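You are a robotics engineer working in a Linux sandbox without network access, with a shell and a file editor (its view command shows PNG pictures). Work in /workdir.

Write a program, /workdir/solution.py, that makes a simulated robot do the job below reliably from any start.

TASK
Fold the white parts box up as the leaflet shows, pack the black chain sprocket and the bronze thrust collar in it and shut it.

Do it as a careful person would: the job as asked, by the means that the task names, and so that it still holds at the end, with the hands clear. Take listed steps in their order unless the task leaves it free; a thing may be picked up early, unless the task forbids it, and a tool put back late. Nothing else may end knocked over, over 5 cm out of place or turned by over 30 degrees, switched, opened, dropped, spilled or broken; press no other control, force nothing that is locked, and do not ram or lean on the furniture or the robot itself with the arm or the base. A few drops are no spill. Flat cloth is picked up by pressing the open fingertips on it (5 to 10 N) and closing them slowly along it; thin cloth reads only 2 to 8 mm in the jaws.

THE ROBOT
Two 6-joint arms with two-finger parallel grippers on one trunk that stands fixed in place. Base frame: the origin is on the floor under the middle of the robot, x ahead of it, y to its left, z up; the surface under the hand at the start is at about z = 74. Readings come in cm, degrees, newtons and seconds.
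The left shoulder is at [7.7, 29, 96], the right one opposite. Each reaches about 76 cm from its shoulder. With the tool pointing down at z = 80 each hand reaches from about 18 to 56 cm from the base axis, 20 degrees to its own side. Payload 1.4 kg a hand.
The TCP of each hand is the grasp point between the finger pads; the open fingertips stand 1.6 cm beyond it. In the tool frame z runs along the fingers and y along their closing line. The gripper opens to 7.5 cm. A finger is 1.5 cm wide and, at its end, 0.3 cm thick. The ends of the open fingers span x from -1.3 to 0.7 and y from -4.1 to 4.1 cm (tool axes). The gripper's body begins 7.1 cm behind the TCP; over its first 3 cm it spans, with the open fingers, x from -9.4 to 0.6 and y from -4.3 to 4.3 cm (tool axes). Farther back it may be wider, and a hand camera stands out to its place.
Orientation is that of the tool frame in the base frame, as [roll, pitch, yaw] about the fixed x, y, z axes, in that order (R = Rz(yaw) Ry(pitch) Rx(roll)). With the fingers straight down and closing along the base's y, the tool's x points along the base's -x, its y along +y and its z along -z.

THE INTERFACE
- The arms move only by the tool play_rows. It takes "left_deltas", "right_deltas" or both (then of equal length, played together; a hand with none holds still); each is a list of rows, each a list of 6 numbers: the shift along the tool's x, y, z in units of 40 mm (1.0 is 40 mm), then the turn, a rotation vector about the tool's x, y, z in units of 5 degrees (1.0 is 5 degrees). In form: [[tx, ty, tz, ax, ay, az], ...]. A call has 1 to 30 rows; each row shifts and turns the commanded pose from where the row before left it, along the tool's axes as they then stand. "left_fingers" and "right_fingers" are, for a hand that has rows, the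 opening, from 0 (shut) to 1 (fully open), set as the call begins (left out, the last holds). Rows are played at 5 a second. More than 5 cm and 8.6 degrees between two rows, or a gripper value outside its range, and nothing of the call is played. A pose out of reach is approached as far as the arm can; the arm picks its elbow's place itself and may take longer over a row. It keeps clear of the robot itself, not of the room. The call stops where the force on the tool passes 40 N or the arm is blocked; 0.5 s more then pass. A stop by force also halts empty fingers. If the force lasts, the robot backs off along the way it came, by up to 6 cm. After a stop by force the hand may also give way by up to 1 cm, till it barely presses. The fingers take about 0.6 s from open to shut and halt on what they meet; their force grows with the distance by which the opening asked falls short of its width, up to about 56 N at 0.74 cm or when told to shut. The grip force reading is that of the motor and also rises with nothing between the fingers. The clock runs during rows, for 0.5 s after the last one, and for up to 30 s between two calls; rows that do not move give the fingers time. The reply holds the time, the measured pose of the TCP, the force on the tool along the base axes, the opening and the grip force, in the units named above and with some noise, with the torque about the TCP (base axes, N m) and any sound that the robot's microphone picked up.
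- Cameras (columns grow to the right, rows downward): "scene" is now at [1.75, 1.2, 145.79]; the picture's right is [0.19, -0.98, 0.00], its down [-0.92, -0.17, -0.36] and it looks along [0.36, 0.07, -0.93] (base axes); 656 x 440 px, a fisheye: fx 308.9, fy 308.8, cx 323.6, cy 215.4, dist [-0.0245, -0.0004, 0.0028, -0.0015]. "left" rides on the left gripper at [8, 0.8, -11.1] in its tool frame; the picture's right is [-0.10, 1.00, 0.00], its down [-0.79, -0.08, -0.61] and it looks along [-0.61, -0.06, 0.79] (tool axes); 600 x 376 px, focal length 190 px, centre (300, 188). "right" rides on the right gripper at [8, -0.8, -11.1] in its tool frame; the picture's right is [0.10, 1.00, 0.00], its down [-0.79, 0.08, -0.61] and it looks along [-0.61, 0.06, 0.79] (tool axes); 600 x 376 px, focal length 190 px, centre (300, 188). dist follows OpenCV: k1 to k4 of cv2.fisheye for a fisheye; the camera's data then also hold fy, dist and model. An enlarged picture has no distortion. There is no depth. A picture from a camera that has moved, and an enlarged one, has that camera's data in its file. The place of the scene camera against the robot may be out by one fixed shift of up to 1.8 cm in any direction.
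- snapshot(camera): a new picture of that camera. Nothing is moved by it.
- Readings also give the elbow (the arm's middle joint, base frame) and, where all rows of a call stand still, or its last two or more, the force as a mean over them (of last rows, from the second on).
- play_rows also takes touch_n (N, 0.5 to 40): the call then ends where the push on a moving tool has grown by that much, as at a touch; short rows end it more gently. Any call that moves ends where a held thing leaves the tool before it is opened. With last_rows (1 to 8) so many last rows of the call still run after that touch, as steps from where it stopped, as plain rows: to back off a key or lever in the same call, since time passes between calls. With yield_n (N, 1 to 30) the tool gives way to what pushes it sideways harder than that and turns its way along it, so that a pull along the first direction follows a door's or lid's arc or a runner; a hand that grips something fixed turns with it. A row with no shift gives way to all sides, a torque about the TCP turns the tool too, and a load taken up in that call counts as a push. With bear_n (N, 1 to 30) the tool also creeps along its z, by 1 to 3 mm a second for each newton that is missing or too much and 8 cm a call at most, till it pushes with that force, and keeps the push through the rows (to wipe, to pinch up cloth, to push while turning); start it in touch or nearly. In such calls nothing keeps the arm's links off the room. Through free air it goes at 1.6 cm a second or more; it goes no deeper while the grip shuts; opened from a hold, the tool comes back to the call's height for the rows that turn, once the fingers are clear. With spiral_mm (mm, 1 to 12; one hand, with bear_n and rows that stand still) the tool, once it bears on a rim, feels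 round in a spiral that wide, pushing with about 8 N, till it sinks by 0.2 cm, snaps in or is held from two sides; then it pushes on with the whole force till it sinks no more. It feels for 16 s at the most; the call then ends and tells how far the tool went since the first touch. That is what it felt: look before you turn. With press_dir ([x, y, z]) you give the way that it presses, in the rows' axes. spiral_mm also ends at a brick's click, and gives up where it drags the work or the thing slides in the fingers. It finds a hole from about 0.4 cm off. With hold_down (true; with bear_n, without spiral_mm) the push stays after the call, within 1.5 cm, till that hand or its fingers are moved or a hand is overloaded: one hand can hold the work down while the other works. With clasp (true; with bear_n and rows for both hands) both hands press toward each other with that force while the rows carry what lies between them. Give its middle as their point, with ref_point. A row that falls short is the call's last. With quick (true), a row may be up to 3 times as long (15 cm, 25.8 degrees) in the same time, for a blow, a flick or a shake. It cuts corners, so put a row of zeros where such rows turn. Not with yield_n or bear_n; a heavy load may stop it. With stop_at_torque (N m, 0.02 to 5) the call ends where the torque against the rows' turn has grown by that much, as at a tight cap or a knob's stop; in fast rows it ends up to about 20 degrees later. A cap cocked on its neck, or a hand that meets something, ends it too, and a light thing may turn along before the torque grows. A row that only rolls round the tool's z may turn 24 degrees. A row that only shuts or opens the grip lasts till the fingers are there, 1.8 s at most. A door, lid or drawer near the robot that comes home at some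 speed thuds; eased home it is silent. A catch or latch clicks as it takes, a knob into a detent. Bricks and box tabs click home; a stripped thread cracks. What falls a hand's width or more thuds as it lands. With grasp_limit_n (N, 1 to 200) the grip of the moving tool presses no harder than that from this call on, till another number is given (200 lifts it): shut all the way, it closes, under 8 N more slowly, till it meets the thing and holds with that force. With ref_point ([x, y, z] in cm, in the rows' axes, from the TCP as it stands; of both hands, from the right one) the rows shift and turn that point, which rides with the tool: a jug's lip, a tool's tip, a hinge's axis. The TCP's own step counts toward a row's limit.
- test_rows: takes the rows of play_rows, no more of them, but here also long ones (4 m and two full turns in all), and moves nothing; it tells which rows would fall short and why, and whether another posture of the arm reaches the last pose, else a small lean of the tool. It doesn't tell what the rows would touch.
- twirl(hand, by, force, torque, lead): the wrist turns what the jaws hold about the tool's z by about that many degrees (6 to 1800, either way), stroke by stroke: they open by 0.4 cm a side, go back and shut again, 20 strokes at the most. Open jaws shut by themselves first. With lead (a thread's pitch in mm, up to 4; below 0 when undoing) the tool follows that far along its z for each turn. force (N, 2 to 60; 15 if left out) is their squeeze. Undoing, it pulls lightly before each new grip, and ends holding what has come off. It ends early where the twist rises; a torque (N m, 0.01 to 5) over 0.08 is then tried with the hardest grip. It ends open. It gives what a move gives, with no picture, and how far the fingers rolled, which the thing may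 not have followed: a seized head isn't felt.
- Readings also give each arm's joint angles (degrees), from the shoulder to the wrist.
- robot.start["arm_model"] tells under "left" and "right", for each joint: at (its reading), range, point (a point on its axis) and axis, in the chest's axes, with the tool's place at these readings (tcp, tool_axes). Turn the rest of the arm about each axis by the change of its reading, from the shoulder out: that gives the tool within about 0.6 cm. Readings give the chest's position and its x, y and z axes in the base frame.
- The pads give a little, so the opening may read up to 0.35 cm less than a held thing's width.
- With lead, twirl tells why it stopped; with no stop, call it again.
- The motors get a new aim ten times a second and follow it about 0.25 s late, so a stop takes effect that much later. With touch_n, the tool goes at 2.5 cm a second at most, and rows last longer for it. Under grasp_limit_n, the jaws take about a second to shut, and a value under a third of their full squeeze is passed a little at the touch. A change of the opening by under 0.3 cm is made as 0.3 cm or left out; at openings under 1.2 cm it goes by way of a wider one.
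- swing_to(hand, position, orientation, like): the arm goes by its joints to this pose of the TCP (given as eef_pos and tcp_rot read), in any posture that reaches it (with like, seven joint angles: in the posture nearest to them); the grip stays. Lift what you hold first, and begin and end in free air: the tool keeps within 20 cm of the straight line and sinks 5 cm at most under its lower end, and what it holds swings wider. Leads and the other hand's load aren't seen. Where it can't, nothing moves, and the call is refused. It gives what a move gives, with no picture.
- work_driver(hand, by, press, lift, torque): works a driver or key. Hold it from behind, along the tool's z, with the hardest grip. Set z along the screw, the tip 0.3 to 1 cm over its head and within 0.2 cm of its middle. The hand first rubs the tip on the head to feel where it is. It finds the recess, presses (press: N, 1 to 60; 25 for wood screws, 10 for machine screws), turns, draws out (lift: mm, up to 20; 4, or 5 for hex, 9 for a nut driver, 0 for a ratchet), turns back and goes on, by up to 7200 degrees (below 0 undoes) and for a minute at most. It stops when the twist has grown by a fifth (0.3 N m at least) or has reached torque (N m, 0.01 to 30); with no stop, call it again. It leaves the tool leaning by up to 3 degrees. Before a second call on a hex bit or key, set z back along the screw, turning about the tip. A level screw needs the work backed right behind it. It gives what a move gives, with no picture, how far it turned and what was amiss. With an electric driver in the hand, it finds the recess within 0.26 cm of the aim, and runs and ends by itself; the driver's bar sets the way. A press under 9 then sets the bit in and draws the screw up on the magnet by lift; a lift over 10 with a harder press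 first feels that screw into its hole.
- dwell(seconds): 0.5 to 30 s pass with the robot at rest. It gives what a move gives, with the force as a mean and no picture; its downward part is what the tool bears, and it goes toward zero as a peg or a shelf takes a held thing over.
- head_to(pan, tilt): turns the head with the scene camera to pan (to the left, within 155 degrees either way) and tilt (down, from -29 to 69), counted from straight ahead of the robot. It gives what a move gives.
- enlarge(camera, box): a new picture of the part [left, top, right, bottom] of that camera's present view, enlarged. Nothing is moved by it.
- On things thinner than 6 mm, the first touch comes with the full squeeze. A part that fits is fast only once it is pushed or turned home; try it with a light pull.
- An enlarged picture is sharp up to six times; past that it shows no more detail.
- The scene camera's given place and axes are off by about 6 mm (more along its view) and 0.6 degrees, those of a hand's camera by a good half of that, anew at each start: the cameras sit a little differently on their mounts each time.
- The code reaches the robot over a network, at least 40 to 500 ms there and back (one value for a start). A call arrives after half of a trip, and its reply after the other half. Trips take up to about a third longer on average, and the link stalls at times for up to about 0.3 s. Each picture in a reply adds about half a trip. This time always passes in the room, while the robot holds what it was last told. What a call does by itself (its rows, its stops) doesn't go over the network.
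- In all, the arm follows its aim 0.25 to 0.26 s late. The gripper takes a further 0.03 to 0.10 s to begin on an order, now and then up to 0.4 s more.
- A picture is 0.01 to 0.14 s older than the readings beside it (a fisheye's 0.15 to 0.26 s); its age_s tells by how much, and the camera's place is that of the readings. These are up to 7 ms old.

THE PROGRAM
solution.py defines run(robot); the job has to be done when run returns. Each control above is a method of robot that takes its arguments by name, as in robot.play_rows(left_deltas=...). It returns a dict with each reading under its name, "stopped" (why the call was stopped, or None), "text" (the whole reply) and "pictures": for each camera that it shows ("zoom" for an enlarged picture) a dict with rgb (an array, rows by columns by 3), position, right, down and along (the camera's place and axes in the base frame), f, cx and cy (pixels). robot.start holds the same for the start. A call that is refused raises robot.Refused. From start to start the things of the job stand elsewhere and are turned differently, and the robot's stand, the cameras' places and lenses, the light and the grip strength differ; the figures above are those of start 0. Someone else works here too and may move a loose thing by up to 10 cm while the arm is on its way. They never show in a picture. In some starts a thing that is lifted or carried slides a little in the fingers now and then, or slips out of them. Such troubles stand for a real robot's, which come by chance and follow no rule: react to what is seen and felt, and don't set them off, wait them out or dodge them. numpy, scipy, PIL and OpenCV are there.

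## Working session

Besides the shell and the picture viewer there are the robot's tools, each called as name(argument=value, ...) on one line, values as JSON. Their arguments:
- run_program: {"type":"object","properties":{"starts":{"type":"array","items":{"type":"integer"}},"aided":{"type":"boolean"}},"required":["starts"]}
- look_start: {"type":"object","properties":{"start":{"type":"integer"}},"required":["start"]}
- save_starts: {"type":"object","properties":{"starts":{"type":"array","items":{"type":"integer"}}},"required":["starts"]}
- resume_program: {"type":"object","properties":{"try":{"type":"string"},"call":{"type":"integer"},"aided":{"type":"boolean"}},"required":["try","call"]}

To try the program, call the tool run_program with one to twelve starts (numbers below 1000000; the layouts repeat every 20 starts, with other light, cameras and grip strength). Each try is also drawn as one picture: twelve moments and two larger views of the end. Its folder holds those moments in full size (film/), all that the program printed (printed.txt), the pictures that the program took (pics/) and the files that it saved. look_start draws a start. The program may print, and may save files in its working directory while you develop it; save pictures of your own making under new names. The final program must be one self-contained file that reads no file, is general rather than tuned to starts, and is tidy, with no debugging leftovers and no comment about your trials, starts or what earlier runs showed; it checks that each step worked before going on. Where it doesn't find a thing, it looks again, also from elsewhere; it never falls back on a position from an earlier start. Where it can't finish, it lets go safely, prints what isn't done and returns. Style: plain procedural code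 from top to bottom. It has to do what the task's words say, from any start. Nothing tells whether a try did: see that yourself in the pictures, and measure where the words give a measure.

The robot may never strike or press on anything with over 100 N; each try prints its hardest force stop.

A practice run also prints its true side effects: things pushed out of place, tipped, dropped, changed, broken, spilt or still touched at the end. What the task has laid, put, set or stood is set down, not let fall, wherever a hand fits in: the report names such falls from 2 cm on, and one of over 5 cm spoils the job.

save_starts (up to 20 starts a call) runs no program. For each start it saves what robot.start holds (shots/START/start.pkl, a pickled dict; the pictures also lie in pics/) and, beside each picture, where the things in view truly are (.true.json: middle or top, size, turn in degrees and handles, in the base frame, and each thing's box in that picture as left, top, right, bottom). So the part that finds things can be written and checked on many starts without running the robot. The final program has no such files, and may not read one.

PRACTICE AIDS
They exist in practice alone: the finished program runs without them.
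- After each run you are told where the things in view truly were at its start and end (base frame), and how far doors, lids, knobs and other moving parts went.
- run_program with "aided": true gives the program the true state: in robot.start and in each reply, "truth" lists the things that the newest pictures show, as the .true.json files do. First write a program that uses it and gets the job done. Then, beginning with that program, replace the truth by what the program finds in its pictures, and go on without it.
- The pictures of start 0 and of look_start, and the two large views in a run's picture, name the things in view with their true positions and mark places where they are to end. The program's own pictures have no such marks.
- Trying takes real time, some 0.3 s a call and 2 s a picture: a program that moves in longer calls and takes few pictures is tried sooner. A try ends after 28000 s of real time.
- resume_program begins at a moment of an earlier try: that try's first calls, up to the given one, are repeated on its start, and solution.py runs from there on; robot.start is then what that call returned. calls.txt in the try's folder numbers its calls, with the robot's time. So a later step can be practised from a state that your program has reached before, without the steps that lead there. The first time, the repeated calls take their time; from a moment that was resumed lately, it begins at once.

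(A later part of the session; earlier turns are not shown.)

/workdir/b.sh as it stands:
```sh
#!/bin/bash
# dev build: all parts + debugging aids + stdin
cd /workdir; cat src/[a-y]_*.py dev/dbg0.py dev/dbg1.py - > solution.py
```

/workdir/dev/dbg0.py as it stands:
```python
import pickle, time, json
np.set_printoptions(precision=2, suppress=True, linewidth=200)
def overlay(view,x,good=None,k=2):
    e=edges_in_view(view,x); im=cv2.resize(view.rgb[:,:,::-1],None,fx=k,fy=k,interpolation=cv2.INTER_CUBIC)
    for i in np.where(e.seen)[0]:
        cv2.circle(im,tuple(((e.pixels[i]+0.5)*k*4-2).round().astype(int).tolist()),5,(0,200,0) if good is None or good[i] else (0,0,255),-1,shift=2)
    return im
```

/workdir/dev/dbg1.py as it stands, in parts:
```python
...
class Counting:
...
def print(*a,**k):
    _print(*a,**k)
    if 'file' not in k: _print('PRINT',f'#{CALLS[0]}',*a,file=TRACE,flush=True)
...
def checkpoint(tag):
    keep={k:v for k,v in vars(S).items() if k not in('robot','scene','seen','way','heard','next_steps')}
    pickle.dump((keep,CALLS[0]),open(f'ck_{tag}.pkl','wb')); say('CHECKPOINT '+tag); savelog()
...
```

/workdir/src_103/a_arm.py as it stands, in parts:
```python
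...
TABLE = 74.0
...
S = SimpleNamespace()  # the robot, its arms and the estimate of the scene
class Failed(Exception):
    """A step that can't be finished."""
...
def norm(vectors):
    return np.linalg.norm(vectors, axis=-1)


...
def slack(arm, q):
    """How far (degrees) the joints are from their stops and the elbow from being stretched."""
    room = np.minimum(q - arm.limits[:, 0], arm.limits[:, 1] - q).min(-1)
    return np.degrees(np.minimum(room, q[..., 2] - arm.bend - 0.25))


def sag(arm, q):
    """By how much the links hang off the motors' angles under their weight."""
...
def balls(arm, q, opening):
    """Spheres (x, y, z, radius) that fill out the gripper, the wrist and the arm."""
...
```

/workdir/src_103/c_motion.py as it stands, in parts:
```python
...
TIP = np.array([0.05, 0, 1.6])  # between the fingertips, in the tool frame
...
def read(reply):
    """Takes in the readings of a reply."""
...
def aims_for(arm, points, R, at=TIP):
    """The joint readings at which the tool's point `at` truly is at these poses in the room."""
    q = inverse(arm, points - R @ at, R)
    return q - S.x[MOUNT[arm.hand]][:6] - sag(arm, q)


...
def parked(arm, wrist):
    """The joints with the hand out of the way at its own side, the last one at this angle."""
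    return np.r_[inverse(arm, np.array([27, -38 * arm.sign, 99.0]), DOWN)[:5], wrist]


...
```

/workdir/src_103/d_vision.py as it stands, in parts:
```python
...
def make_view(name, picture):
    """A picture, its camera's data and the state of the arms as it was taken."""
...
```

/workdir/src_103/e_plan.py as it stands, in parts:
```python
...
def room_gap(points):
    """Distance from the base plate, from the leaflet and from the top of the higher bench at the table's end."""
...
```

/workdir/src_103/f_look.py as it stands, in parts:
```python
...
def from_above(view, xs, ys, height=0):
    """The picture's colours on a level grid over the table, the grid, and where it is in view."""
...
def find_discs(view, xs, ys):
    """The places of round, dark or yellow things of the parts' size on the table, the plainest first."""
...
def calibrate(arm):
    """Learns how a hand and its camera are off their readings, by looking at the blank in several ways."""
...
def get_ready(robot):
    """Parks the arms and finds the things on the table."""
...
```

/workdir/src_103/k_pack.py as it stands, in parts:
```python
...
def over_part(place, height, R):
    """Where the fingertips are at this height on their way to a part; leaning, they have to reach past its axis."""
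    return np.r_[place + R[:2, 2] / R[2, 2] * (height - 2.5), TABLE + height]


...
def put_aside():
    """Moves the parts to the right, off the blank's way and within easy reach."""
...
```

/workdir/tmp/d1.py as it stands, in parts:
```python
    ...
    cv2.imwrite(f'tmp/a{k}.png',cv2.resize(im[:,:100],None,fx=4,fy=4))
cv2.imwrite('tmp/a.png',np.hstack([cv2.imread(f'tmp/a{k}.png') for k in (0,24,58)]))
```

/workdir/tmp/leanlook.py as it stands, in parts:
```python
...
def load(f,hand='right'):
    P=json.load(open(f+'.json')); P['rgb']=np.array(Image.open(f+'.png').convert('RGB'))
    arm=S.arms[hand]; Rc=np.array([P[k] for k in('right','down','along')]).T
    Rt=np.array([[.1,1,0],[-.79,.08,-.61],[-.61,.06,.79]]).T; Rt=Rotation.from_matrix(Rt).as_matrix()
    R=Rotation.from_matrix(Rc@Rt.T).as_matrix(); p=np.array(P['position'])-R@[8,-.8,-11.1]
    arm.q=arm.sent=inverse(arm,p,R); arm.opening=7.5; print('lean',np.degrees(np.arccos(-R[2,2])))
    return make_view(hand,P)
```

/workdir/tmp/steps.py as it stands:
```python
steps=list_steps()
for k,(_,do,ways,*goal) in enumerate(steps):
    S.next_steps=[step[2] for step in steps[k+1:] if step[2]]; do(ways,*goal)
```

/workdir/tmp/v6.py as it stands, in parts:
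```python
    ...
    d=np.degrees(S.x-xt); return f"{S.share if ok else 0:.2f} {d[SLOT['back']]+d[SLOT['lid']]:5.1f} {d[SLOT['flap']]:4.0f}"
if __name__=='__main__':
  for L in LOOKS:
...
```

```bash
cd /workdir && export OMP_NUM_THREADS=1 && cat > tmp/disc_set.py <<'E'
# collects right-hand pictures looking down near the table from runs, top-down patches
import sys,json,pickle,glob,re
src=''.join(open(f).read() for f in sorted(glob.glob('src/[a-y]_*.py'))); exec(compile(src,'SRC','exec'))
S.x=None
camera_pose=lambda view,x:(view.p,view.R,None)
S.arms={}
out=[]
for d in sorted(glob.glob('runs/103_start*')+glob.glob('runs/098_start*')+glob.glob('runs/094_start*')):
    for f in sorted(glob.glob(d+'/pics/*right.png')):
        j=json.load(open(f[:-3]+'json'))
        p,al=np.array(j['position']),np.array(j['along'])
        if not(92<p[2]<97 and al[2]<-0.7): continue
        n=int(f.split('/')[-1][:3])
        j['rgb']=cv2.imread(f)[:,:,::-1].copy(); v=make_view('right',j); v.arms={'right':(0,0,7.5)}
        ray=v.R@[0,(135-188)/190,1]; P=(p+ray*(74.5-p[2])/ray[2])[:2]
        if P[1]>0 : continue
        xs,ys=P[:,None]+np.arange(-11,11,.2)
        col,grid,free=from_above(v,xs,ys,.5)
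        out.append((f,col.astype(np.float32),free))
pickle.dump(out,open('tmp/discs.pkl','wb')); print(len(out))
E
python3 tmp/disc_set.py && cat > tmp/disc_ev.py <<'E'
import pickle,numpy as np,cv2
D=pickle.load(open('tmp/discs.pkl','rb'))
across, along = np.meshgrid(*[np.arange(-4.5, 4.6, .2)] * 2)
radius, sector = np.hypot(across, along), np.arctan2(across, along) // (np.pi / 4) % 8
def mean(image, zone): return cv2.filter2D(image, -1, zone / zone.sum(), borderType=cv2.BORDER_REPLICATE)
def old(colours,free):
    colours=colours.astype(float)
    light = np.dstack([np.log(colours), np.log(colours) @ [3, -6, 3]])
    inside = [mean(light, (abs(radius - 1.9) < 0.6) & (sector == k)) for k in range(8)]
    around = [mean(light, (abs(radius - 3.4) < 0.6) & (sector == k)) for k in range(8)]
    contrast = np.sort(np.minimum(np.subtract(around, inside), 1), 0)
    return (contrast[:2].mean(0) + contrast.mean(0)).max(-1) / 2 * (mean(free * 1.0, radius < 3.2) > 0.9)
I,J=np.mgrid[:110,:110]
if __name__=='__main__':
    R=[]
    for f,c,fr in D:
        s=old(c,fr); near=np.hypot(I-55,J-55)<37; k=np.unravel_index((s*near).argmax(),s.shape)
        rest=s*near*(np.hypot(I-k[0],J-k[1])>25)
        R.append((s[k],rest.max(),f,k))
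    o=np.argsort([r[0] for r in R]); print(np.round([R[i][0] for i in o],2)); print(np.round(sorted(r[1] for r in R)[-30:],2))
    ims=[]
    for i in [i for i in o if R[i][0]<0.75][:60]:
        im=cv2.resize(D[i][1].clip(0,255).astype(np.uint8)[:,:,::-1],(128,128)); k=R[i][3]
        cv2.circle(im,(int(k[1]*128/110),int(k[0]*128/110)),20,(0,255,0)); cv2.putText(im,'%.2f %s'%(R[i][0],R[i][2].split('/')[1].replace('_start',':')),(2,12),0,.4,(255,0,0)); ims.append(im)
    ims+=[ims[0]*0]*(-len(ims)%10); cv2.imwrite('tmp/a.png',np.vstack([np.hstack(ims[i:i+10]) for i in range(0,len(ims),10)]))
E
python3 tmp/disc_ev.py
```

```text
486
[0.02 0.03 0.04 0.04 0.05 0.05 0.05 0.06 0.06 0.06 0.07 0.07 0.07 0.08
 0.08 0.08 0.08 0.08 0.08 0.08 0.09 0.09 0.09 0.09 0.09 0.09 0.1  0.1
 0.1  0.1  0.1  0.1  0.1  0.1  0.1  0.1  0.1  0.1  0.1  0.1  0.1  0.1
 0.1  0.1  0.1  0.11 0.11 0.11 0.11 0.11 0.11 0.11 0.11 0.11 0.11 0.11
 0.11 0.11 0.11 0.11 0.11 0.11 0.11 0.11 0.11 0.11 0.12 0.12 0.12 0.12
 0.12 0.12 0.12 0.12 0.12 0.12 0.12 0.12 0.12 0.12 0.12 0.12 0.12 0.12
 0.12 0.12 0.12 0.12 0.12 0.12 0.12 0.12 0.13 0.13 0.13 0.13 0.13 0.13
 0.13 0.13 0.13 0.13 0.13 0.13 0.13 0.13 0.13 0.13 0.14 0.14 0.14 0.14
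 0.14 0.14 0.14 0.14 0.14 0.14 0.14 0.14 0.14 0.14 0.14 0.14 0.14 0.14
 0.15 0.15 0.15 0.15 0.15 0.15 0.15 0.15 0.15 0.15 0.15 0.15 0.15 0.16
 0.16 0.16 0.16 0.16 0.16 0.16 0.16 0.16 0.16 0.16 0.16 0.16 0.16 0.16
 0.16 0.16 0.16 0.17 0.17 0.17 0.17 0.17 0.17 0.17 0.17 0.17 0.17 0.17
 0.17 0.17 0.17 0.17 0.17 0.17 0.17 0.17 0.18 0.18 0.18 0.18 0.18 0.18
 0.18 0.18 0.18 0.18 0.18 0.19 0.19 0.19 0.19 0.19 0.19 0.19 0.19 0.19
 0.2  0.2  0.2  0.2  0.2  0.2  0.21 0.21 0.21 0.21 0.21 0.21 0.22 0.23
 0.23 0.23 0.24 0.25 0.26 0.27 0.28 0.3  0.3  0.31 0.31 0.31 0.31 0.32
 0.33 0.34 0.34 0.35 0.35 0.35 0.35 0.37 0.37 0.37 0.37 0.38 0.38 0.38
 0.38 0.39 0.4  0.41 0.45 0.61 0.62 0.65 0.71 0.71 0.74 0.76 0.77 0.77
 0.78 0.78 0.8  0.8  0.8  0.81 0.81 0.81 0.81 0.82 0.83 0.83 0.83 0.83
 0.84 0.84 0.85 0.85 0.85 0.85 0.85 0.86 0.86 0.86 0.86 0.86 0.86 0.87
 0.87 0.87 0.87 0.87 0.87 0.87 0.87 0.87 0.88 0.88 0.88 0.88 0.88 0.88
 0.88 0.88 0.89 0.89 0.89 0.89 0.89 0.89 0.89 0.9  0.9  0.9  0.9  0.9
 0.9  0.9  0.9  0.91 0.91 0.91 0.91 0.91 0.91 0.91 0.91 0.91 0.91 0.92
 0.92 0.92 0.92 0.92 0.92 0.92 0.92 0.92 0.92 0.92 0.93 0.93 0.93 0.93
 0.93 0.93 0.93 0.94 0.94 0.94 0.94 0.94 0.94 0.94 0.94 0.94 0.94 0.95
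 0.95 0.95 0.95 0.95 0.95 0.95 0.95 0.95 0.95 0.95 0.95 0.95 0.95 0.95
 0.96 0.96 0.96 0.96 0.96 0.96 0.96 0.96 0.96 0.96 0.96 0.96 0.96 0.96
 0.96 0.96 0.96 0.97 0.97 0.97 0.97 0.97 0.97 0.97 0.97 0.97 0.97 0.98
 0.98 0.98 0.98 0.98 0.98 0.98 0.98 0.98 0.98 0.98 0.99 0.99 0.99 0.99
 0.99 0.99 0.99 0.99 0.99 0.99 0.99 0.99 0.99 0.99 0.99 1.   1.   1.
 1.   1.   1.   1.   1.   1.   1.   1.   1.   1.   1.   1.   1.   1.
 1.   1.   1.   1.   1.   1.   1.   1.   1.   1.   1.   1.   1.   1.
 1.   1.   1.   1.   1.   1.   1.   1.   1.   1.   1.   1.   1.   1.
 1.   1.   1.   1.   1.   1.   1.   1.   1.   1.   1.   1.   1.   1.
 1.   1.   1.   1.   1.   1.   1.   1.   1.   1.  ]
[0.19 0.19 0.19 0.2  0.2  0.2  0.21 0.21 0.22 0.23 0.24 0.25 0.25 0.26
 0.26 0.31 0.76 0.77 0.92 0.93 0.97 0.99 1.   1.   1.   1.   1.   1.
 1.   1.  ]
```

```bash
cd /workdir && export OMP_NUM_THREADS=1 && sed -i 's/if R\[i\]\[0\]<0.75\]\[:60\]/if 0.2<R[i][0]<0.81][:70]/; s/; print(np.round(\[R\[i\]\[0\] for i in o\],2))//' tmp/disc_ev.py && python3 tmp/disc_ev.py
```

```text
[0.19 0.19 0.19 0.2  0.2  0.2  0.21 0.21 0.22 0.23 0.24 0.25 0.25 0.26
 0.26 0.31 0.76 0.77 0.92 0.93 0.97 0.99 1.   1.   1.   1.   1.   1.
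 1.   1.  ]
```

View /workdir/tmp/a.png

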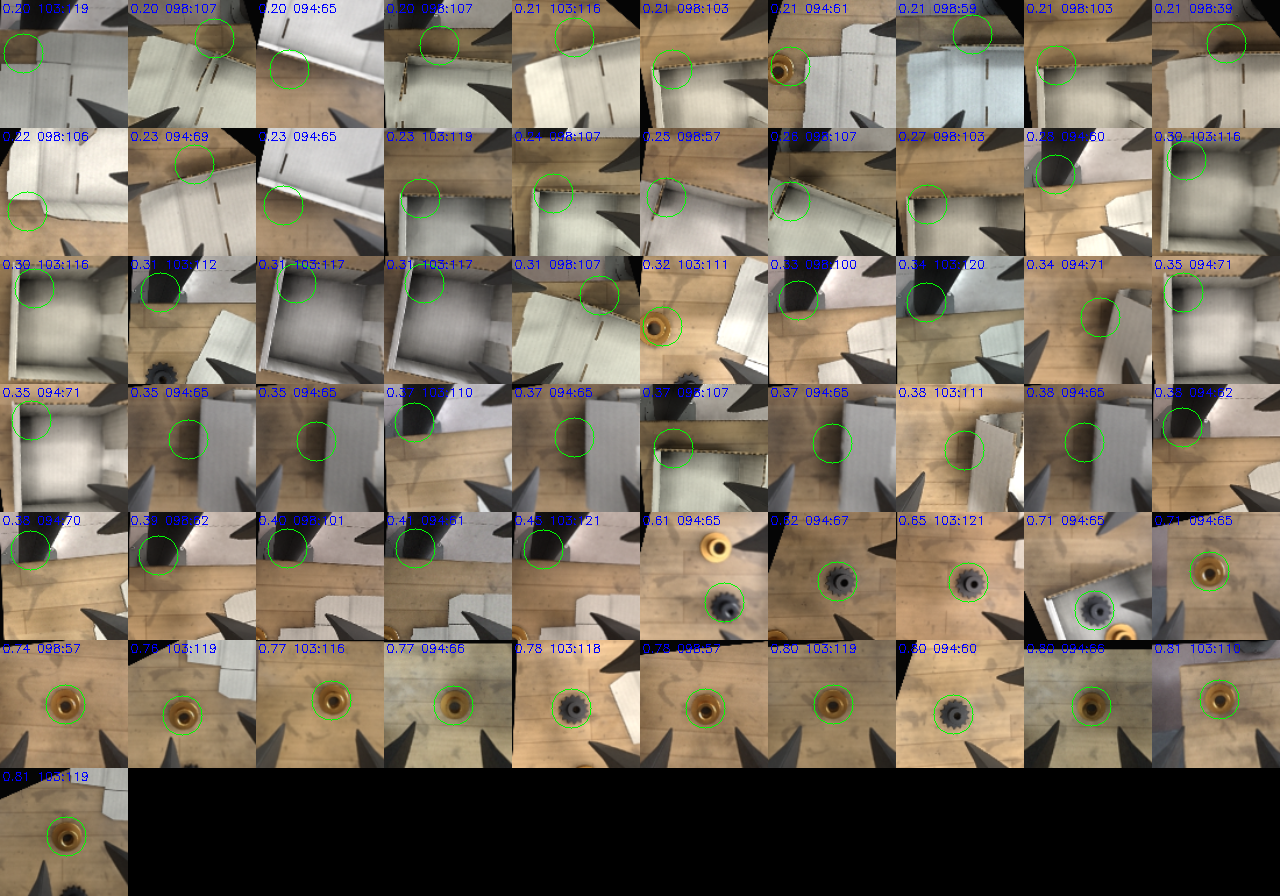

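```bash
cd /workdir && export OMP_NUM_THREADS=1 && cat > tmp/e.py <<'E'
import sys; sys.path.insert(0,'tmp')
from disc_ev import *
for f,c,fr in D:
    if 'start118' in f:
        s=old(c,fr); k=np.unravel_index(s.argmax(),s.shape); print(f,s.max().round(2),k)
E
python3 tmp/e.py; cat > tmp/e2.py <<'E'
import sys,json,pickle,glob,re
src=''.join(open(f).read() for f in sorted(glob.glob('src/[a-y]_*.py'))); exec(compile(src,'SRC','exec'))
S.x=None; S.arms={}
camera_pose=lambda view,x:(view.p,view.R,None)
for n in ('031','033','058','069','080','091'):
    f=f'runs/103_start118/pics/{n}_right.png'
    j=json.load(open(f[:-3]+'json'));j['rgb']=cv2.imread(f)[:,:,::-1].copy(); v=make_view('right',j); v.arms={'right':(0,0,7.5)}
    print(n,v.p,[p.round(1) for p in find_discs(v,*(np.array([45,-8.])[:,None]+np.arange(-20,20,.2)))])
E
python3 tmp/e2.py; sed -n '/^def pointing/,/^def /p;/^def move/,/^def /p;/^def travel/,/^def /p' src/*.py
```

```text
runs/103_start118/pics/022_right.png 0.99 (np.int64(67), np.int64(27))
runs/103_start118/pics/027_right.png 0.33 (np.int64(109), np.int64(27))
runs/103_start118/pics/031_right.png 0.78 (np.int64(59), np.int64(51))
runs/103_start118/pics/033_right.png 0.9 (np.int64(55), np.int64(55))
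runs/103_start118/pics/058_right.png 0.91 (np.int64(59), np.int64(52))
runs/103_start118/pics/069_right.png 0.92 (np.int64(58), np.int64(51))
runs/103_start118/pics/080_right.png 0.93 (np.int64(57), np.int64(50))
runs/103_start118/pics/091_right.png 0.89 (np.int64(59), np.int64(52))
runs/103_start118/pics/101_right.png 0.91 (np.int64(57), np.int64(49))
runs/103_start118/pics/111_right.png 0.89 (np.int64(59), np.int64(52))
031 [ 37.74 -16.75  94.4 ] [array([50.6, -6.6]), array([38.4, -8.8])]
033 [ 38.59 -16.9   92.1 ] [array([50.7, -7. ]), array([38.5, -9.2])]
058 [ 54.16 -10.61  95.94] [array([51.4, -7. ])]
069 [ 54.38 -10.22  95.86] [array([51.6, -6.9])]
080 [ 54.54 -10.24  95.89] [array([51.6, -6.9])]
091 [ 54.22 -10.36  95.92] [array([51.6, -6.9])]
def move(arm, poses, at=TIP, speed=8, turn_speed=30, rows=0, **options):
    """Takes the tool's point `at` through poses of the box frame, in at least so many rows."""
    way = straight(pose_at(arm, arm.aim, at), [to_room(*pose) for pose in poses], speed, turn_speed)
    aims = list(aims_for(arm, *way, at))
    play(arm, aims + aims[-1:] * max(1, int(rows) - len(aims)), at=at, **options)


def swing(arm, aim):
def pointing(heading, lean=0, towards=0):
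    """The tool pointing down, its camera towards heading, its top leaning that way (degrees)."""
    axis = spin(2, np.radians(towards))[:, 1]
    return matrix(axis * np.radians(lean)) @ spin(2, np.radians(heading + 180)) @ DOWN


def rise(arm, height):
def travel(arm, point, R, opening, alone=True):
    """Takes a hand over the box's walls to a pose above them."""
    goal = aims_for(arm, *to_room(point, R))
    if alone:
        park(other(arm))
    elif abs(goal[5] - arm.aim[5]) > 0.5:
        glide(arm, parked(arm, goal[5]))
    if norm(pose_at(arm, goal)[0] - pose_at(arm, arm.aim)[0]) > 7 or norm(goal - arm.aim) > 0.5:
        rise(arm, S.safe_height)
    glide(arm, goal, opening=opening)
    if arm.adrift:
        swing(arm, goal)


def touch_down(arm, pose, force, **options):
```

```bash
cd /workdir && export OMP_NUM_THREADS=1 && cat dev/dbg1.py | head -90
```

```text
import sys, base64, zlib
LOG=[]; CALLS=[0]
class Counting:
    def __init__(s,r): s.r=r; s.Refused=r.Refused; s.start=r.start
    def __getattr__(s,n):
        def f(**k):
            CALLS[0]+=1; r=getattr(s.r,n)(**k)
            if 'truth' in r: S.truth={t['name']:t for t in r['truth']}
            return r
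        return f
_read=read
def read(reply):
    for l in reply['text'].split('\n'):
        if not l.startswith(('left_','right_','chest','head','time_s','left joints','right joints','stops so far')): trace('  >>',l[:200])
    S.time=reply['time_s']; S.grip={h:reply[h+'_gripper_force'] for h in HANDS}
    if 'out of reach' in reply['text']: trace('SHORT ROW')
    return _read(reply)
TN={'front':'front wall','top':'wall top','inner':'inner wall','back':'back wall','lid':'lid','flap':'lid flap'}
for s,a in ((-1,'left'),(1,'right')):
    TN['side',s]=a+' side'; TN['wing',s]=a+' lid wing'; TN['ear',s,-1]=a+' front ear'; TN['ear',s,1]=a+' back ear'
def short(n): return n if isinstance(n,str) else n[0][0]+''.join('-+'[k>0] for k in n[1:])
def true_x():
    x=S.x.copy(); T=getattr(S,'truth',{}); b=T.get('white parts box')
    for n,t in TN.items():
        if 'white parts box '+t in T: x[SLOT[n]]=np.radians(T['white parts box '+t]['now'])
    if b: x[:3]=b['centre'][0],b['centre'][1],np.radians(b['yaw'])
    else:
        _,_,ax,pv=panel_frames(np.r_[0,0,0,x[3:]])
        for n in ('back','front','lid','inner','flap'):
            t=T.get('white parts box '+TN[n])
            if t:
                k=NAMES.index(n); x[2]=np.arctan2(t['axis'][1],t['axis'][0])-np.arctan2(ax[k][1],ax[k][0]); x[:2]=t['pivot'][:2]-(spin(2,x[2])@pv[k])[:2]; break
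    if x[SLOT['front']]<0.8 and 'white parts box wall top' in T and 'white parts box inner wall' in T: x[SLOT['inner']]+=x[SLOT['top']]; x[SLOT['top']]=0
    x[2]=S.x[2]+(x[2]-S.x[2]+np.pi)%(2*np.pi)-np.pi
    return x
def state():
    T=getattr(S,'truth',{}); b=T.get('white parts box')
    return ' '.join(f"{short(n)}={T['white parts box '+t]['now']:.0f}" for n,t in TN.items() if 'white parts box '+t in T and abs(T['white parts box '+t]['now'])>1.5)+(f" B{b['centre']},{b['yaw']:.0f},{b['tilt']}" if b else '')
TRACE=open('trace.txt','w')
def trace(*a): print(*a,file=TRACE,flush=True)
def say(tag,out=False):
    trace('==',f'{S.time:.0f} #{CALLS[0]}',tag,state())
    if out: print(f'{S.time:.0f} #{CALLS[0]}',tag,state())
def savelog(): pickle.dump((S.arms,LOG,S.table_edge),open('log.pkl','wb'))
def parts_state(arm):
    T=getattr(S,'truth',{}); return f"tip {pose_at(arm,arm.q)[0].round(1)} est {np.round(S.parts,1).tolist()} "+' '.join(f"{k[:3]}{T[k]['centre']}t{T[k].get('tilt')}" for k in ('black chain sprocket','bronze thrust collar') if k in T)
_play=play
def play(arm,aims,**k):
    try: r=None; _play(arm,aims,**k); r=True
    except Failed as e: r=False; err=e
    f=sys._getframe(1)
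    while f.f_code.co_name in('move','glide','<listcomp>'): f=f.f_back
    at=k.get('at',TIP); aim=(pose_at(arm,arm.aim,at)[0]-[S.x[0],S.x[1],TABLE])@spin(2,S.x[2])
    trace(f'#{CALLS[0]} {f.f_code.co_name}:{f.f_lineno-f.f_code.co_firstlineno}',arm.hand[0],aim.round(1),'d',(where(arm,at)-aim).round(1),'F',(arm.felt@spin(2,S.x[2])).round(),f'op {arm.opening:.2f} g {S.grip[arm.hand]:.0f}','' if r else 'STOP',state() if f.f_code.co_name not in('take','convey','steer','set_down') else parts_state(arm))
    if not r: raise err
_see=see
def see(view,creases,roughly=False):
    x0,c0=S.x.copy(),S.cov.copy(); t=time.time(); ok=_see(view,creases,roughly); xt=true_x(); d=S.x-xt; LOG.append((view,x0.copy(),c0.copy(),creases,xt,roughly))
    wrong={short(n):round(float(np.degrees(d[SLOT[n]])),1) for n in NAMES[1:] if abs(d[SLOT[n]])>0.035}
    msg=f"  look {len(LOG)-1} #{CALLS[0]} {view.name[0]} ok={ok} {S.good.sum() if ok else 0}/{S.share if ok else 0:.2f} dpose {d[:2].round(1)} {np.degrees(d[2]):.1f} {wrong} {time.time()-t:.1f}s "+state(); trace(msg)
    if AIDED and (not ok and S.cov[0,0]>2.2 or ok and  (norm(d[:2])>3 or abs(d[2])>0.08 or abs(np.delete(d,[SLOT['top'],SLOT['inner']])[3:15]).max()>0.15)):
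        trace('VISION RESET'); S.x,S.cov=x0,c0; S.x[:17]=xt[:17]; S.x[:2]+=getattr(S,'off',0); S.x[PLAY]=0; forget(POSE,[.3,.3,.02]); forget(CREASES,.02); forget(PLAY,0.003)
        S.x,S.cov,_,S.good=fit(view,S.x,S.x,S.cov,(8,5,3,2)); S.share=0; return True
    if ok: S.off=d[:2]
    return ok
AIDED=True; RETRY=False; SCENE_TAGS=(); SCENES=[]
def keep_scene():
    v=overview(10,62); SCENES.append((v,S.x.copy(),S.cov.copy(),true_x(),list(S.parts),S.table_edge,S.table_end,S.leaflet)); pickle.dump((S.arms,SCENES),open('scenes.pkl','wb'))
_print=print
def print(*a,**k):
    _print(*a,**k)
    if 'file' not in k: _print('PRINT',f'#{CALLS[0]}',*a,file=TRACE,flush=True)
def wrap(name):
    f=globals()[name]
    def g(*a,**k):
        r=f(*a,**k); say(name+' '+' '.join(short(x.name) + ' '+x.arm.hand[0] if hasattr(x,'name') and hasattr(x,'arm') else str(np.round(x,1)) for x in a if hasattr(x,'name') or isinstance(x,(int,float,np.ndarray)))); return r
    globals()[name]=g
for n in 'drag carry pick_up prise bend press_over fold_ear roll_front let_go pack lift_lid swing_lid tuck_flap press_home shut_lid'.split():
    if n in globals(): wrap(n)
def zoom(cen=(0,0,3),size=110):
    if not hasattr(S,'scene'): S.scene=make_view('scene',S.robot.snapshot(camera='scene')['pictures']['scene'])
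    q=project(S.scene,S.scene.p,S.scene.R,to_room(cen,np.eye(3))[0])
    S.robot.enlarge(camera='scene',box=[int(q[0]-size/2),int(q[1]-size/2),int(q[0]+size/2),int(q[1]+size/2)])
def checkpoint(tag):
    keep={k:v for k,v in vars(S).items() if k not in('robot','scene','seen','way','heard','next_steps')}
    pickle.dump((keep,CALLS[0]),open(f'ck_{tag}.pkl','wb')); say('CHECKPOINT '+tag); savelog()
def restore(robot,blob):
    keep,CALLS[0]=pickle.loads(zlib.decompress(base64.b64decode(blob))); vars(S).update(keep); S.robot=Counting(robot); S.way=None; S.heard=''; S.next_steps=[]; read(robot.start)
    for a in S.arms.values(): a.loaded=False
    S.parts=[getattr(p,'place',p) for p in S.parts if not getattr(p,'packed',False)]
```

```bash
cd /workdir && export OMP_NUM_THREADS=1 && cat > tmp/r118.py <<'E'
import traceback
_grips=grips
def grips(arm,place,goals=None):
    r=_grips(arm,place,goals); R=r[1]
    print('grips',place.round(1),'goal',r[0],'z',R[:,2].round(2),'x',R[:,0].round(2),np.degrees(aims_for(arm,over_part(place,8,R),R)).round()); return r
def run(robot):
    get_ready(Counting(robot))
    for arm in S.arms.values(): calibrate(arm)
    print(S.leaflet,S.table_edge,S.table_end)
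    checkpoint('a')
    try: put_aside()
    except Failed: print(traceback.format_exc()); checkpoint('b')
E
./b.sh < tmp/r118.py
```

```text
(no output)
```

run_program(starts=[118], aided=true)

```text
start 118: the program ran to its end; ended at 75 s after 48 calls; force stops 0; side effects: none; picture: runs/104_start118/film.png
truly, at the start (base frame, cm): white parts box middle [28.8, 29.9, 74.1], turned -160.0 degrees; black chain sprocket middle [38.2, -8.7, 74.8], turned 78.0 degrees; white parts box inside top [28.9, 29.7, 74.3], turned -160.0 degrees; bronze thrust collar middle [50.9, -7.2, 74.8], turned -3.0 degrees; white parts box right side middle [19.0, 26.4, 74.1], turned to -0.0 degrees (shut 90.0, open 0.0); white parts box back wall middle [32.3, 20.1, 74.1], turned to -0.0 degrees (shut 90.0, open 0.0); white parts box front wall middle [25.3, 39.7, 74.1], turned to -0.0 degrees (shut 90.0, open 0.0); white parts box left side middle [38.7, 33.4, 74.1], turned to -0.0 degrees (shut 90.0, open 0.0); white parts box right back ear middle [22.5, 16.7, 74.1], turned to 0.0 degrees (shut 90.0, open 0.0); white parts box right front ear middle [15.6, 36.0, 74.1], turned to -0.0 degrees (shut 90.0, open 0.0); white parts box wall top middle [24.3, 42.6, 74.1], turned to -0.0 degrees (shut 90.0, open 0.0); white parts box left back ear middle [42.1, 23.7, 74.1], turned to 0.0 degrees (shut 90.0, open 0.0); white parts box left front ear middle [35.2, 43.0, 74.1], turned to -0.0 degrees (shut 90.0, open 0.0); white parts box inner wall middle [23.3, 45.5, 74.1], turned to -0.0 degrees (shut 90.0, open 0.0); white parts box lid middle [35.7, 10.7, 74.1], turned to 0.0 degrees (shut 90.0, open 0.0); white parts box right lid wing middle [27.0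, 7.3, 74.1], turned to 0.0 degrees (shut 90.0, open 0.0)
truly, at the end (base frame, cm): white parts box middle [28.8, 29.9, 74.1], turned -160.0 degrees; black chain sprocket middle [35.3, -28.6, 74.8], turned 48.0 degrees; white parts box inside top [28.9, 29.7, 74.3], turned -160.0 degrees; bronze thrust collar middle [50.9, -7.2, 74.8], turned -3.0 degrees; white parts box lid flap middle [38.8, 1.9, 74.1], turned to 0.0 degrees (shut 90.0, open 0.0); white parts box left lid wing middle [44.5, 13.6, 74.1], turned to 0.0 degrees (shut 90.0, open 0.0); white parts box lid middle [35.7, 10.7, 74.1], turned to 0.0 degrees (shut 90.0, open 0.0); white parts box front wall middle [25.3, 39.7, 74.1], turned to -0.0 degrees (shut 90.0, open 0.0); white parts box wall top middle [24.3, 42.6, 74.1], turned to -0.0 degrees (shut 90.0, open 0.0); white parts box inner wall middle [23.3, 45.5, 74.1], turned to -0.0 degrees (shut 90.0, open 0.0); white parts box left front ear middle [35.2, 43.0, 74.1], turned to -0.0 degrees (shut 90.0, open 0.0); white parts box right lid wing middle [27.0, 7.3, 74.1], turned to 0.0 degrees (shut 90.0, open 0.0); white parts box left side middle [38.7, 33.4, 74.1], turned to -0.0 degrees (shut 90.0, open 0.0); white parts box right front ear middle [15.6, 36.0, 74.1], turned to -0.0 degrees (shut 90.0, open 0.0); white parts box left back ear middle [42.1, 23.7, 74.1], turned to 0.0 degrees (shut 90.0, open 0.0); white parts box right side middle [19.0, 26.4, 74.1], turned to -0.0 degrees (shut 90.0, open 0.0)
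truly, parts that move: white parts box right side turns from 90 (shut) to 0 (open) degrees: -0 at the start, -0 to -0 on the way, -0 at the end; white parts box back wall turns from 90 (shut) to 0 (open) degrees: -0 at the start, -0 to -0 on the way, -0 at the end; white parts box front wall turns from 90 (shut) to 0 (open) degrees: -0 at the start, -0 to -0 on the way, -0 at the end; white parts box left side turns from 90 (shut) to 0 (open) degrees: -0 at the start, -0 to -0 on the way, -0 at the end; white parts box right back ear turns from 90 (shut) to 0 (open) degrees: 0 at the start, 0 to 0 on the way, 0 at the end; white parts box right front ear turns from 90 (shut) to 0 (open) degrees: -0 at the start, -0 to -0 on the way, -0 at the end; white parts box wall top turns from 90 (shut) to 0 (open) degrees: -0 at the start, -0 to -0 on the way, -0 at the end; white parts box left back ear turns from 90 (shut) to 0 (open) degrees: 0 at the start, 0 to 0 on the way, 0 at the end
namespace(foot=array([61.25, 23.75, 74.  ], dtype=float32), half_width=np.float32(22.594296), axes=array([[ 0.18,  0.92,  0.34],
       [-0.98,  0.17,  0.06],
       [ 0.  , -0.34,  0.94]])) 19.5 -34.5
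grips [38.3 -8.4] goal [38.32 -8.41] z [ 0.  0. -1.] x [-0.83 -0.56  0.  ] [34. 41. 82. 58. 88. -3.]
grips [38.3 -8.4] goal [ 35.5 -28.5] z [ 0.  0. -1.] x [-0.2  -0.98  0.  ] [ 38.  38.  86.  56.  88. -44.]
grips [39.  -8.6] goal [ 35.5 -28.5] z [ 0.  0. -1.] x [-0.21 -0.98  0.  ] [ 37.  39.  85.  56.  88. -44.]
grips [51.1 -7. ] goal [51.05 -6.97] z [ 0.  0. -1.] x [ 0.46 -0.89  0.  ] [ 32.  63.  42.  76.  88. -88.]
grips [51.1 -7. ] goal [ 49.5 -21.5] z [ 0.08 -0.15 -0.98] x [ 0.45 -0.88  0.17] [ 36.  66.  37.  79.  98. -83.]
grips [51.6 -7.2] goal [ 49.5 -21.5] z [ 0.16  0.08 -0.98] x [-0.88 -0.44 -0.17] [26. 59. 48. 63. 88. -3.]
Traceback (most recent call last):
  File "solution.py", line 1944, in run
    try: put_aside()
         ~~~~~~~~~^^
  File "solution.py", line 1506, in put_aside
    spot, start, end = take(arm, k, free[np.argsort(-worth)[::4]])
                       ~~~~^^^^^^^^^^^^^^^^^^^^^^^^^^^^^^^^^^^^^^^
  File "solution.py", line 1448, in take
    move(arm, [to_box(over_part(S.parts[k], 5.5, start), start)], speed=6)
    ~~~~^^^^^^^^^^^^^^^^^^^^^^^^^^^^^^^^^^^^^^^^^^^^^^^^^^^^^^^^^^^^^^^^^^
  File "solution.py", line 354, in move
    play(arm, aims + aims[-1:] * max(1, int(rows) - len(aims)), at=at, **options)
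    ~~~~^^^^^^^^^^^^^^^^^^^^^^^^^^^^^^^^^^^^^^^^^^^^^^^^^^^^^^^^^^^^^^^^^^^^^^^^^
  File "solution.py", line 1862, in play
    if not r: raise err
              ^^^^^^^^^
  File "solution.py", line 1856, in play
    try: r=None; _play(arm,aims,**k); r=True
                 ~~~~~^^^^^^^^^^^^^^
  File "solution.py", line 329, in play
    start_force, rows = arm.force, rows_for(arm, aims, force, at)
                                   ~~~~~~~~^^^^^^^^^^^^^^^^^^^^^^
  File "solution.py", line 311, in rows_for
    raise Failed(f"a pose is out of the {arm.hand} arm's reach")
<run_path>.Failed: a pose is out of the right arm's reach
```

```bash
cd /workdir && export OMP_NUM_THREADS=1 && sed -n '/^def play/,/^def pointing/p;/^def rise/,/^def touch_down/p' src/c_motion.py; cat dry.py | head -70
```

```text
def play(arm, aims, opening=None, force=None, at=TIP, **options):
    """Runs an arm through these aims and checks that it gets there."""
    start_force, rows = arm.force, rows_for(arm, aims, force, at)
    if opening is not None:
        options = {arm.hand + "_fingers": float(np.clip(opening / OPEN, 0, 1)), "grasp_limit_n": 200, **options}
    for k in range(0, len(rows), 30):
        reply = read(S.robot.play_rows(**{arm.hand + "_deltas": rows[k:k + 30]}, **options))
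        S.heard += reply["text"]
        if "left the tool" in str(reply["stopped"]) and not arm.loaded:  # card that bends away between the fingers
            if norm(other(arm).force):
                play(other(arm), [other(arm).aim] * 2)
            return play(arm, aims[np.argmin(norm(np.array(aims) - arm.q)):], at=at, **options)
        if reply["stopped"]:
            arrived = norm(pose_at(arm, arm.q)[0] - pose_at(arm, arm.aim)[0]) < 1.6
            if arrived and "blocked" in reply["stopped"] and norm(start_force) + norm(arm.force) > 3:
                return  # a pressing hand counts as blocked
            arm.aim, arm.force = arm.q, np.zeros(3)
            raise Failed(f"the {arm.hand} hand stopped short: {reply['stopped']}")
        arm.adrift |= "out of reach" in reply["text"]
    if "out of reach" in reply["text"] and norm(pose_at(arm, arm.q)[0] - pose_at(arm, arm.aim)[0]) > 3:
        raise Failed(f"the {arm.hand} hand can't get there")


def move(arm, poses, at=TIP, speed=8, turn_speed=30, rows=0, **options):
    """Takes the tool's point `at` through poses of the box frame, in at least so many rows."""
    way = straight(pose_at(arm, arm.aim, at), [to_room(*pose) for pose in poses], speed, turn_speed)
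    aims = list(aims_for(arm, *way, at))
    play(arm, aims + aims[-1:] * max(1, int(rows) - len(aims)), at=at, **options)


def swing(arm, aim):
    """Goes there by the robot's own means, which also sets the commanded pose anew."""
    _, _, p, R = forward(arm, aim)
    try:
        read(S.robot.swing_to(hand=arm.hand, position=p.tolist(), like=np.insert(np.degrees(aim), 2, 0).tolist(),
                              orientation=Rotation.from_matrix(R).as_euler("xyz", degrees=True).tolist()))
    except S.robot.Refused as refusal:
        raise Failed(f"the {arm.hand} arm finds no way: {refusal}") from refusal
    arm.sent, arm.aim, arm.force, arm.adrift = aim, arm.q, np.zeros(3), False
    arm.lag = np.clip(aim - arm.q, -LAG_DOWN, LAG_UP)


def glide(arm, aim, **options):
    """Goes there through free air, all joints turning evenly; the arm draws back where something is in its way."""
    distance = norm(forward(arm, aim)[2] - forward(arm, arm.aim)[2])
    shares = np.linspace(0, 1, int(max(distance / 4, np.degrees(abs(aim - arm.aim).max()) / 7)) + 2)[1:, None]
    bows = np.arange(4)[:, None, None] * np.sin(np.pi * shares) * np.radians([0, -9, 6, 1, 0, 0])
    paths = arm.aim + (aim - arm.aim) * shares + bows
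    centres, radii = balls(arm, paths, OPEN)
    ease = np.minimum((room_gap(centres) - radii).min(2), slack(arm, paths))
    path = paths[np.argmax(np.minimum(ease, 2).sum(1) - 0.3 * np.arange(4))]
    play(arm, list(path) + [aim], force=np.zeros(3), **options)


def pointing(heading, lean=0, towards=0):
def rise(arm, height):
    """Lifts the fingertips straight up to that height over the table, if they are lower."""
    point, R = pose_at(arm, arm.aim)
    if point[2] < TABLE + height - 0.5:
        aims = aims_for(arm, *straight((point, R), [(np.r_[point[:2], TABLE + height], R)], 12, 30))
        play(arm, list(np.clip(aims, *(arm.limits + [0.03, -0.03]).T)), force=np.zeros(3))


def parked(arm, wrist):
    """The joints with the hand out of the way at its own side, the last one at this angle."""
    return np.r_[inverse(arm, np.array([27, -38 * arm.sign, 99.0]), DOWN)[:5], wrist]


def park(arm):
    if norm(parked(arm, arm.aim[5]) - arm.aim) > 0.1:
        rise(arm, S.safe_height)
        glide(arm, parked(arm, arm.aim[5]))


def travel(arm, point, R, opening, alone=True):
    """Takes a hand over the box's walls to a pose above them."""
    goal = aims_for(arm, *to_room(point, R))
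    if alone:
        park(other(arm))
    elif abs(goal[5] - arm.aim[5]) > 0.5:
        glide(arm, parked(arm, goal[5]))
    if norm(pose_at(arm, goal)[0] - pose_at(arm, arm.aim)[0]) > 7 or norm(goal - arm.aim) > 0.5:
        rise(arm, S.safe_height)
    glide(arm, goal, opening=opening)
    if arm.adrift:
        swing(arm, goal)


def touch_down(arm, pose, force, **options):
# offline dry run: usage dry.py START [steps-expression]; ideal robot, no vision
import sys,json,pickle,glob,time,traceback
src=''.join(open(f).read() for f in sorted(glob.glob('src/[a-y]_*.py'))); exec(compile(src,'SRC','exec'))
np.set_printoptions(precision=1,suppress=True,linewidth=200)
n=int(sys.argv[1]); st=pickle.load(open(f'shots/{n}/start.pkl','rb')); T={}
for c in ['scene','left','right']:
    for t in json.load(open(f'shots/{n}/pics/000_{c}.true.json'))['things']: T[t['name']]=t
LAY=[(39,14.9,6),(43.1,10.2,0),(40.1,18.2,12),(38.8,12.5,9),(31.2,20.8,-15),(38.7,28.8,0),(39.1,4.6,0),(43.4,20.4,14),(30,4,19),(32.4,17.6,30),(40.4,20.8,7),(28.4,18.3,-17),(40.9,16.2,-27),(39.6,19.6,-4),(32.9,12.2,-37),(31.9,14.1,25),(41.6,17.3,23),(30.7,15.1,-17),(28.8,29.9,-160),(33.8,5.4,-4)]
S.arms={h:make_arm(st,h) for h in HANDS}; read(dict(st,stopped=None)); x,y,a=LAY[n]; start_estimate(x,y,np.radians(a)); S.safe_height=8; S.next_steps=[]
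try: R=json.load(open('tmp/room.json'))[str(n)]
except Exception: R=dict(edge=min(25,x-8),foot=[{0:65,8:48,6:51}.get(n,57),25],yaw=-90,parts=[T[k]['centre'][:2] for k in ('black chain sprocket','bronze thrust collar') if k in T])
S.table_edge=R['edge']; S.table_end=R['end']; S.leaflet=SimpleNamespace(foot=np.array([*R['foot'],TABLE]),axes=spin(2,np.radians(R['yaw']+90))@spin(1,np.radians(15))@spin(2,-np.pi/2),half_width=22)
S.parts=[np.array(p) for p in R['parts']]
CLOCK=[0,0]; LAST=[None]
def panel_gap(c,r):
    turns,shifts=panel_frames(S.x)[:2]; out={}
    for k,nm in enumerate(NAMES):
        if abs(turns[k][2,2])>.99 and shifts[k][2]<TABLE+.5 and turns[k][2,2]>0: continue
        p=(c-shifts[k])@turns[k]; o=np.array(PANELS[nm][3]); s=np.roll(o,-1,0)-o; w=s[:,::-1]*[1,-1]/norm(s)[:,None]
        b=np.maximum((p[...,:2]@w.T-(o*w).sum(1)).max(-1),0); out[nm]=(np.hypot(b,p[...,2])-r-.15).min()
    return out
def play(arm,aims,opening=None,force=None,at=TIP,**o):
    if opening is not None: arm.opening=max(opening,.2)
    S.heard='click'
    if opening==0 and o.get('grasp_limit_n')==12: arm.opening=6.7
    Q=np.array(aims); Qt=Q+sag(arm,Q); c,r=balls(arm,Qt,arm.opening); c2,r2=balls(other(arm),other(arm).aim,other(arm).opening)
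    w=[(norm(c[:,:,None]-c2)-r[:,None]-r2).min(),(room_gap(c)-r).min(),slack(arm,Q).min(),(c[:,2:,2]-r[2:]).min()-TABLE]
    f=sys._getframe(1)
    while f.f_code.co_name in('move','glide','<listcomp>','pin','touch_down','travel','rise','park'): f=f.f_back
    mine=f.f_locals.get('way',f.f_locals.get('work')); nm=getattr(mine,'name',None)
    skip=[k for k in NAMES if nm in lineage(k) or k in lineage(nm)[:3]*(nm in('inner','lid','flap','back'))] if nm and mine.arm is arm else []
    hit={k:round(float(g),1) for k,g in panel_gap(c,r).items() if g<0 and k not in skip and f.f_code.co_name not in('drag','carry')}
    hit={k:g for k,g in hit.items() if not (f.f_code.co_name in('roll_over','snap_tabs') and k[0]=='ear' and k[2]<0)}
    if w[0]<4.5 or w[1]<.7 or w[2]<1 or w[3]<0 or hit: print('  TIGHT',f.f_code.co_name,f.f_lineno-f.f_code.co_firstlineno,arm.hand[0],'arms/room/joint/table',np.round(w,1),hit)
    arm.aim=arm.sent=arm.q=Q[-1]; CLOCK[0]+=0.2*len(Q)+0.8*(1+(len(Q)-1)//30); CLOCK[1]+=1; return True
def look(arm): CLOCK[0]+=.6; S.doubt={}
S.doubt={}; S.way=None
def picture(c): return None
def find_discs(v,xs,ys): return [np.array([xs.mean(),ys.mean()])]
def see(*a,**k): return True
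def parts_inside(v): return [np.array([-2.9,0,0])]*(2-len(S.parts))*int(angle('back')<40)
def fit_fingertips(v): pass
def convey(arm,poses,**o): arm.opening=2.8; move(arm,poses,**o)
def wrap(name):
    f=globals()[name]
    def g(*a,**k):
        t=time.time(); r=f(*a,**k)
        if name in('drag','carry'): print(' ',name,a[0].arm.hand[0],'to',S.x[:2],np.degrees(S.x[2]).round())
        elif name=='station': LAST[0]=r; CLOCK[0]+=time.time()-t
        else: print(f'{CLOCK[0]:.0f}s {CLOCK[1]}',name,getattr(a[0][0],'name','') if a else '',LAST[0] and LAST[0].arm.hand[0],f'cpu {time.time()-t:.1f}')
        return r
    globals()[name]=g
for k in 'drag carry station fold_flap fold_ear roll_front pack shut_lid'.split():
    if k in globals(): wrap(k)
_pick_up=pick_up
def pick_up(work,tilt):
    _pick_up(work,tilt); S.x[SLOT[work.name]]=np.radians(20)
def watch_lid(way,**r):
    return lid_slope()+(20 if getattr(S,'tucked',0) and lid_slope()<158 else 0)
_push_flap=push_flap
def push_flap(*a): _push_flap(*a); S.tucked=1
_prise=prise
def prise(work,most):
    a=angle(work.name); _prise(work,most)
    S.x[SLOT[work.name]]=np.radians(18 if work.name=='inner' else 24 if a<5 else 62 if most<120 else 70)
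def why(ways,box):
    box=np.array([[box[0],box[1],np.radians(box[2])]]); turn,shift=spin(2,box[0,2]),np.r_[box[0,:2],TABLE]
    for way in sorted(ways,key=lambda w:-margins(w,box)[0])[:4]:
        out=[]; B=[]
        for arm,poses,op in way.poses:
```

```bash
cd /workdir && export OMP_NUM_THREADS=1 && cat > tmp/aside_mc.py <<'E'
import sys
code=open('dry.py').read().split('_pick_up=pick_up')[0]
exec(code)
rng=np.random.default_rng(n); P0=[p.copy() for p in S.parts]; fails=[]; tight=[]
def play(arm,aims,opening=None,force=None,at=TIP,**o):
    if opening is not None: arm.opening=max(opening,2.8)
    Q=np.array(aims); f=sys._getframe(1)
    while f.f_code.co_name in('move','glide','<listcomp>','travel','rise','park','convey','steer'): f=f.f_back
    w=f'{f.f_code.co_name}:{f.f_lineno-f.f_code.co_firstlineno}'
    if slack(arm,Q).min()<-2: raise Failed('reach '+w)
    c,r=balls(arm,Q+sag(arm,Q),arm.opening); g=(room_gap(c)-r)[:,2:].min()
    if g<-1: tight.append((w,round(g,1),[p.round().tolist() for p in S.parts]))
    arm.aim=arm.sent=arm.q=Q[-1]; arm.felt=np.array([0,0,6.])
def find_discs(v,xs,ys): return [np.array([xs.mean(),ys.mean()])+rng.normal(0,.6,2)]
for trial in range(40):
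    S.parts=[p+rng.normal(0,.7,2) for p in P0]
    if trial>=15:
        a=rng.uniform(0,7); k=trial%2; S.parts[k]=S.parts[k]+rng.uniform(3,10)*np.array([np.cos(a),np.sin(a)])
        if S.parts[k][0]<S.table_edge+3 or S.parts[k][1]<S.table_end+3 or norm(S.parts[0]-S.parts[1])<6 or room_gap(np.r_[S.parts[k],TABLE])<3: continue
    at=[p.round().tolist() for p in S.parts]
    for a in S.arms.values(): a.aim=a.sent=a.q=parked(a,0)
    try: put_aside()
    except Failed as e: fails.append((trial,str(e),at))
print(n,'fails',len(fails),fails[:3],'tight',len(tight),tight[:2])
E
seq 0 19 | xargs -P2 -I{} python3 tmp/aside_mc.py {} | cut -c1-420
```

```text
0 fails 2 [(3, 'reach take:10', [[40.0, -21.0], [62.0, -7.0]]), (39, 'reach take:6', [[41.0, -21.0], [53.0, -8.0]])] tight 0 []
1 fails 0 [] tight 0 []
3 fails 0 [] tight 0 []
2 fails 2 [(23, 'reach take:10', [[61.0, -9.0], [44.0, -24.0]]), (34, 'reach take:6', [[54.0, -14.0], [41.0, -18.0]])] tight 0 []
4 fails 1 [(37, 'a part is out of reach', [[47.0, -11.0], [67.0, 4.0]])] tight 0 []
5 fails 0 [] tight 0 []
6 fails 0 [] tight 0 []
7 fails 0 [] tight 0 []
8 fails 1 [(26, 'reach take:6', [[50.0, -7.0], [24.0, -20.0]])] tight 0 []
9 fails 7 [(0, 'reach take:6', [[61.0, -4.0], [49.0, -3.0]]), (3, 'reach take:6', [[60.0, -4.0], [50.0, -4.0]]), (4, 'reach take:6', [[61.0, -4.0], [49.0, -3.0]])] tight 2 [('take:3', np.float64(-1.1), [[62.0, -5.0], [49.0, -5.0]]), ('take:3', np.float64(-1.2), [[62.0, -5.0], [48.0, 3.0]])]
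11 fails 0 [] tight 0 []
10 fails 1 [(33, 'reach take:21', [[48.0, -24.0], [56.0, -9.0]])] tight 0 []
13 fails 1 [(1, 'reach take:8', [[48.0, -5.0], [45.0, -16.0]])] tight 0 []
12 fails 0 [] tight 0 []
14 fails 4 [(8, 'reach take:6', [[24.0, -15.0], [48.0, -5.0]]), (10, 'reach take:6', [[25.0, -15.0], [49.0, -4.0]]), (12, 'reach take:6', [[24.0, -14.0], [48.0, -5.0]])] tight 0 []
15 fails 0 [] tight 0 []
16 fails 5 [(4, 'reach take:6', [[40.0, -11.0], [56.0, -18.0]]), (8, 'reach take:6', [[39.0, -9.0], [56.0, -17.0]]), (9, 'reach take:6', [[40.0, -13.0], [55.0, -19.0]])] tight 0 []
17 fails 1 [(29, 'reach take:21', [[25.0, -8.0], [62.0, -14.0]])] tight 0 []
18 fails 7 [(0, 'reach take:6', [[38.0, -9.0], [51.0, -8.0]]), (3, 'reach take:6', [[39.0, -9.0], [51.0, -6.0]]), (7, 'reach take:6', [[38.0, -9.0], [51.0, -7.0]])] tight 0 []
19 fails 0 [] tight 0 []
```

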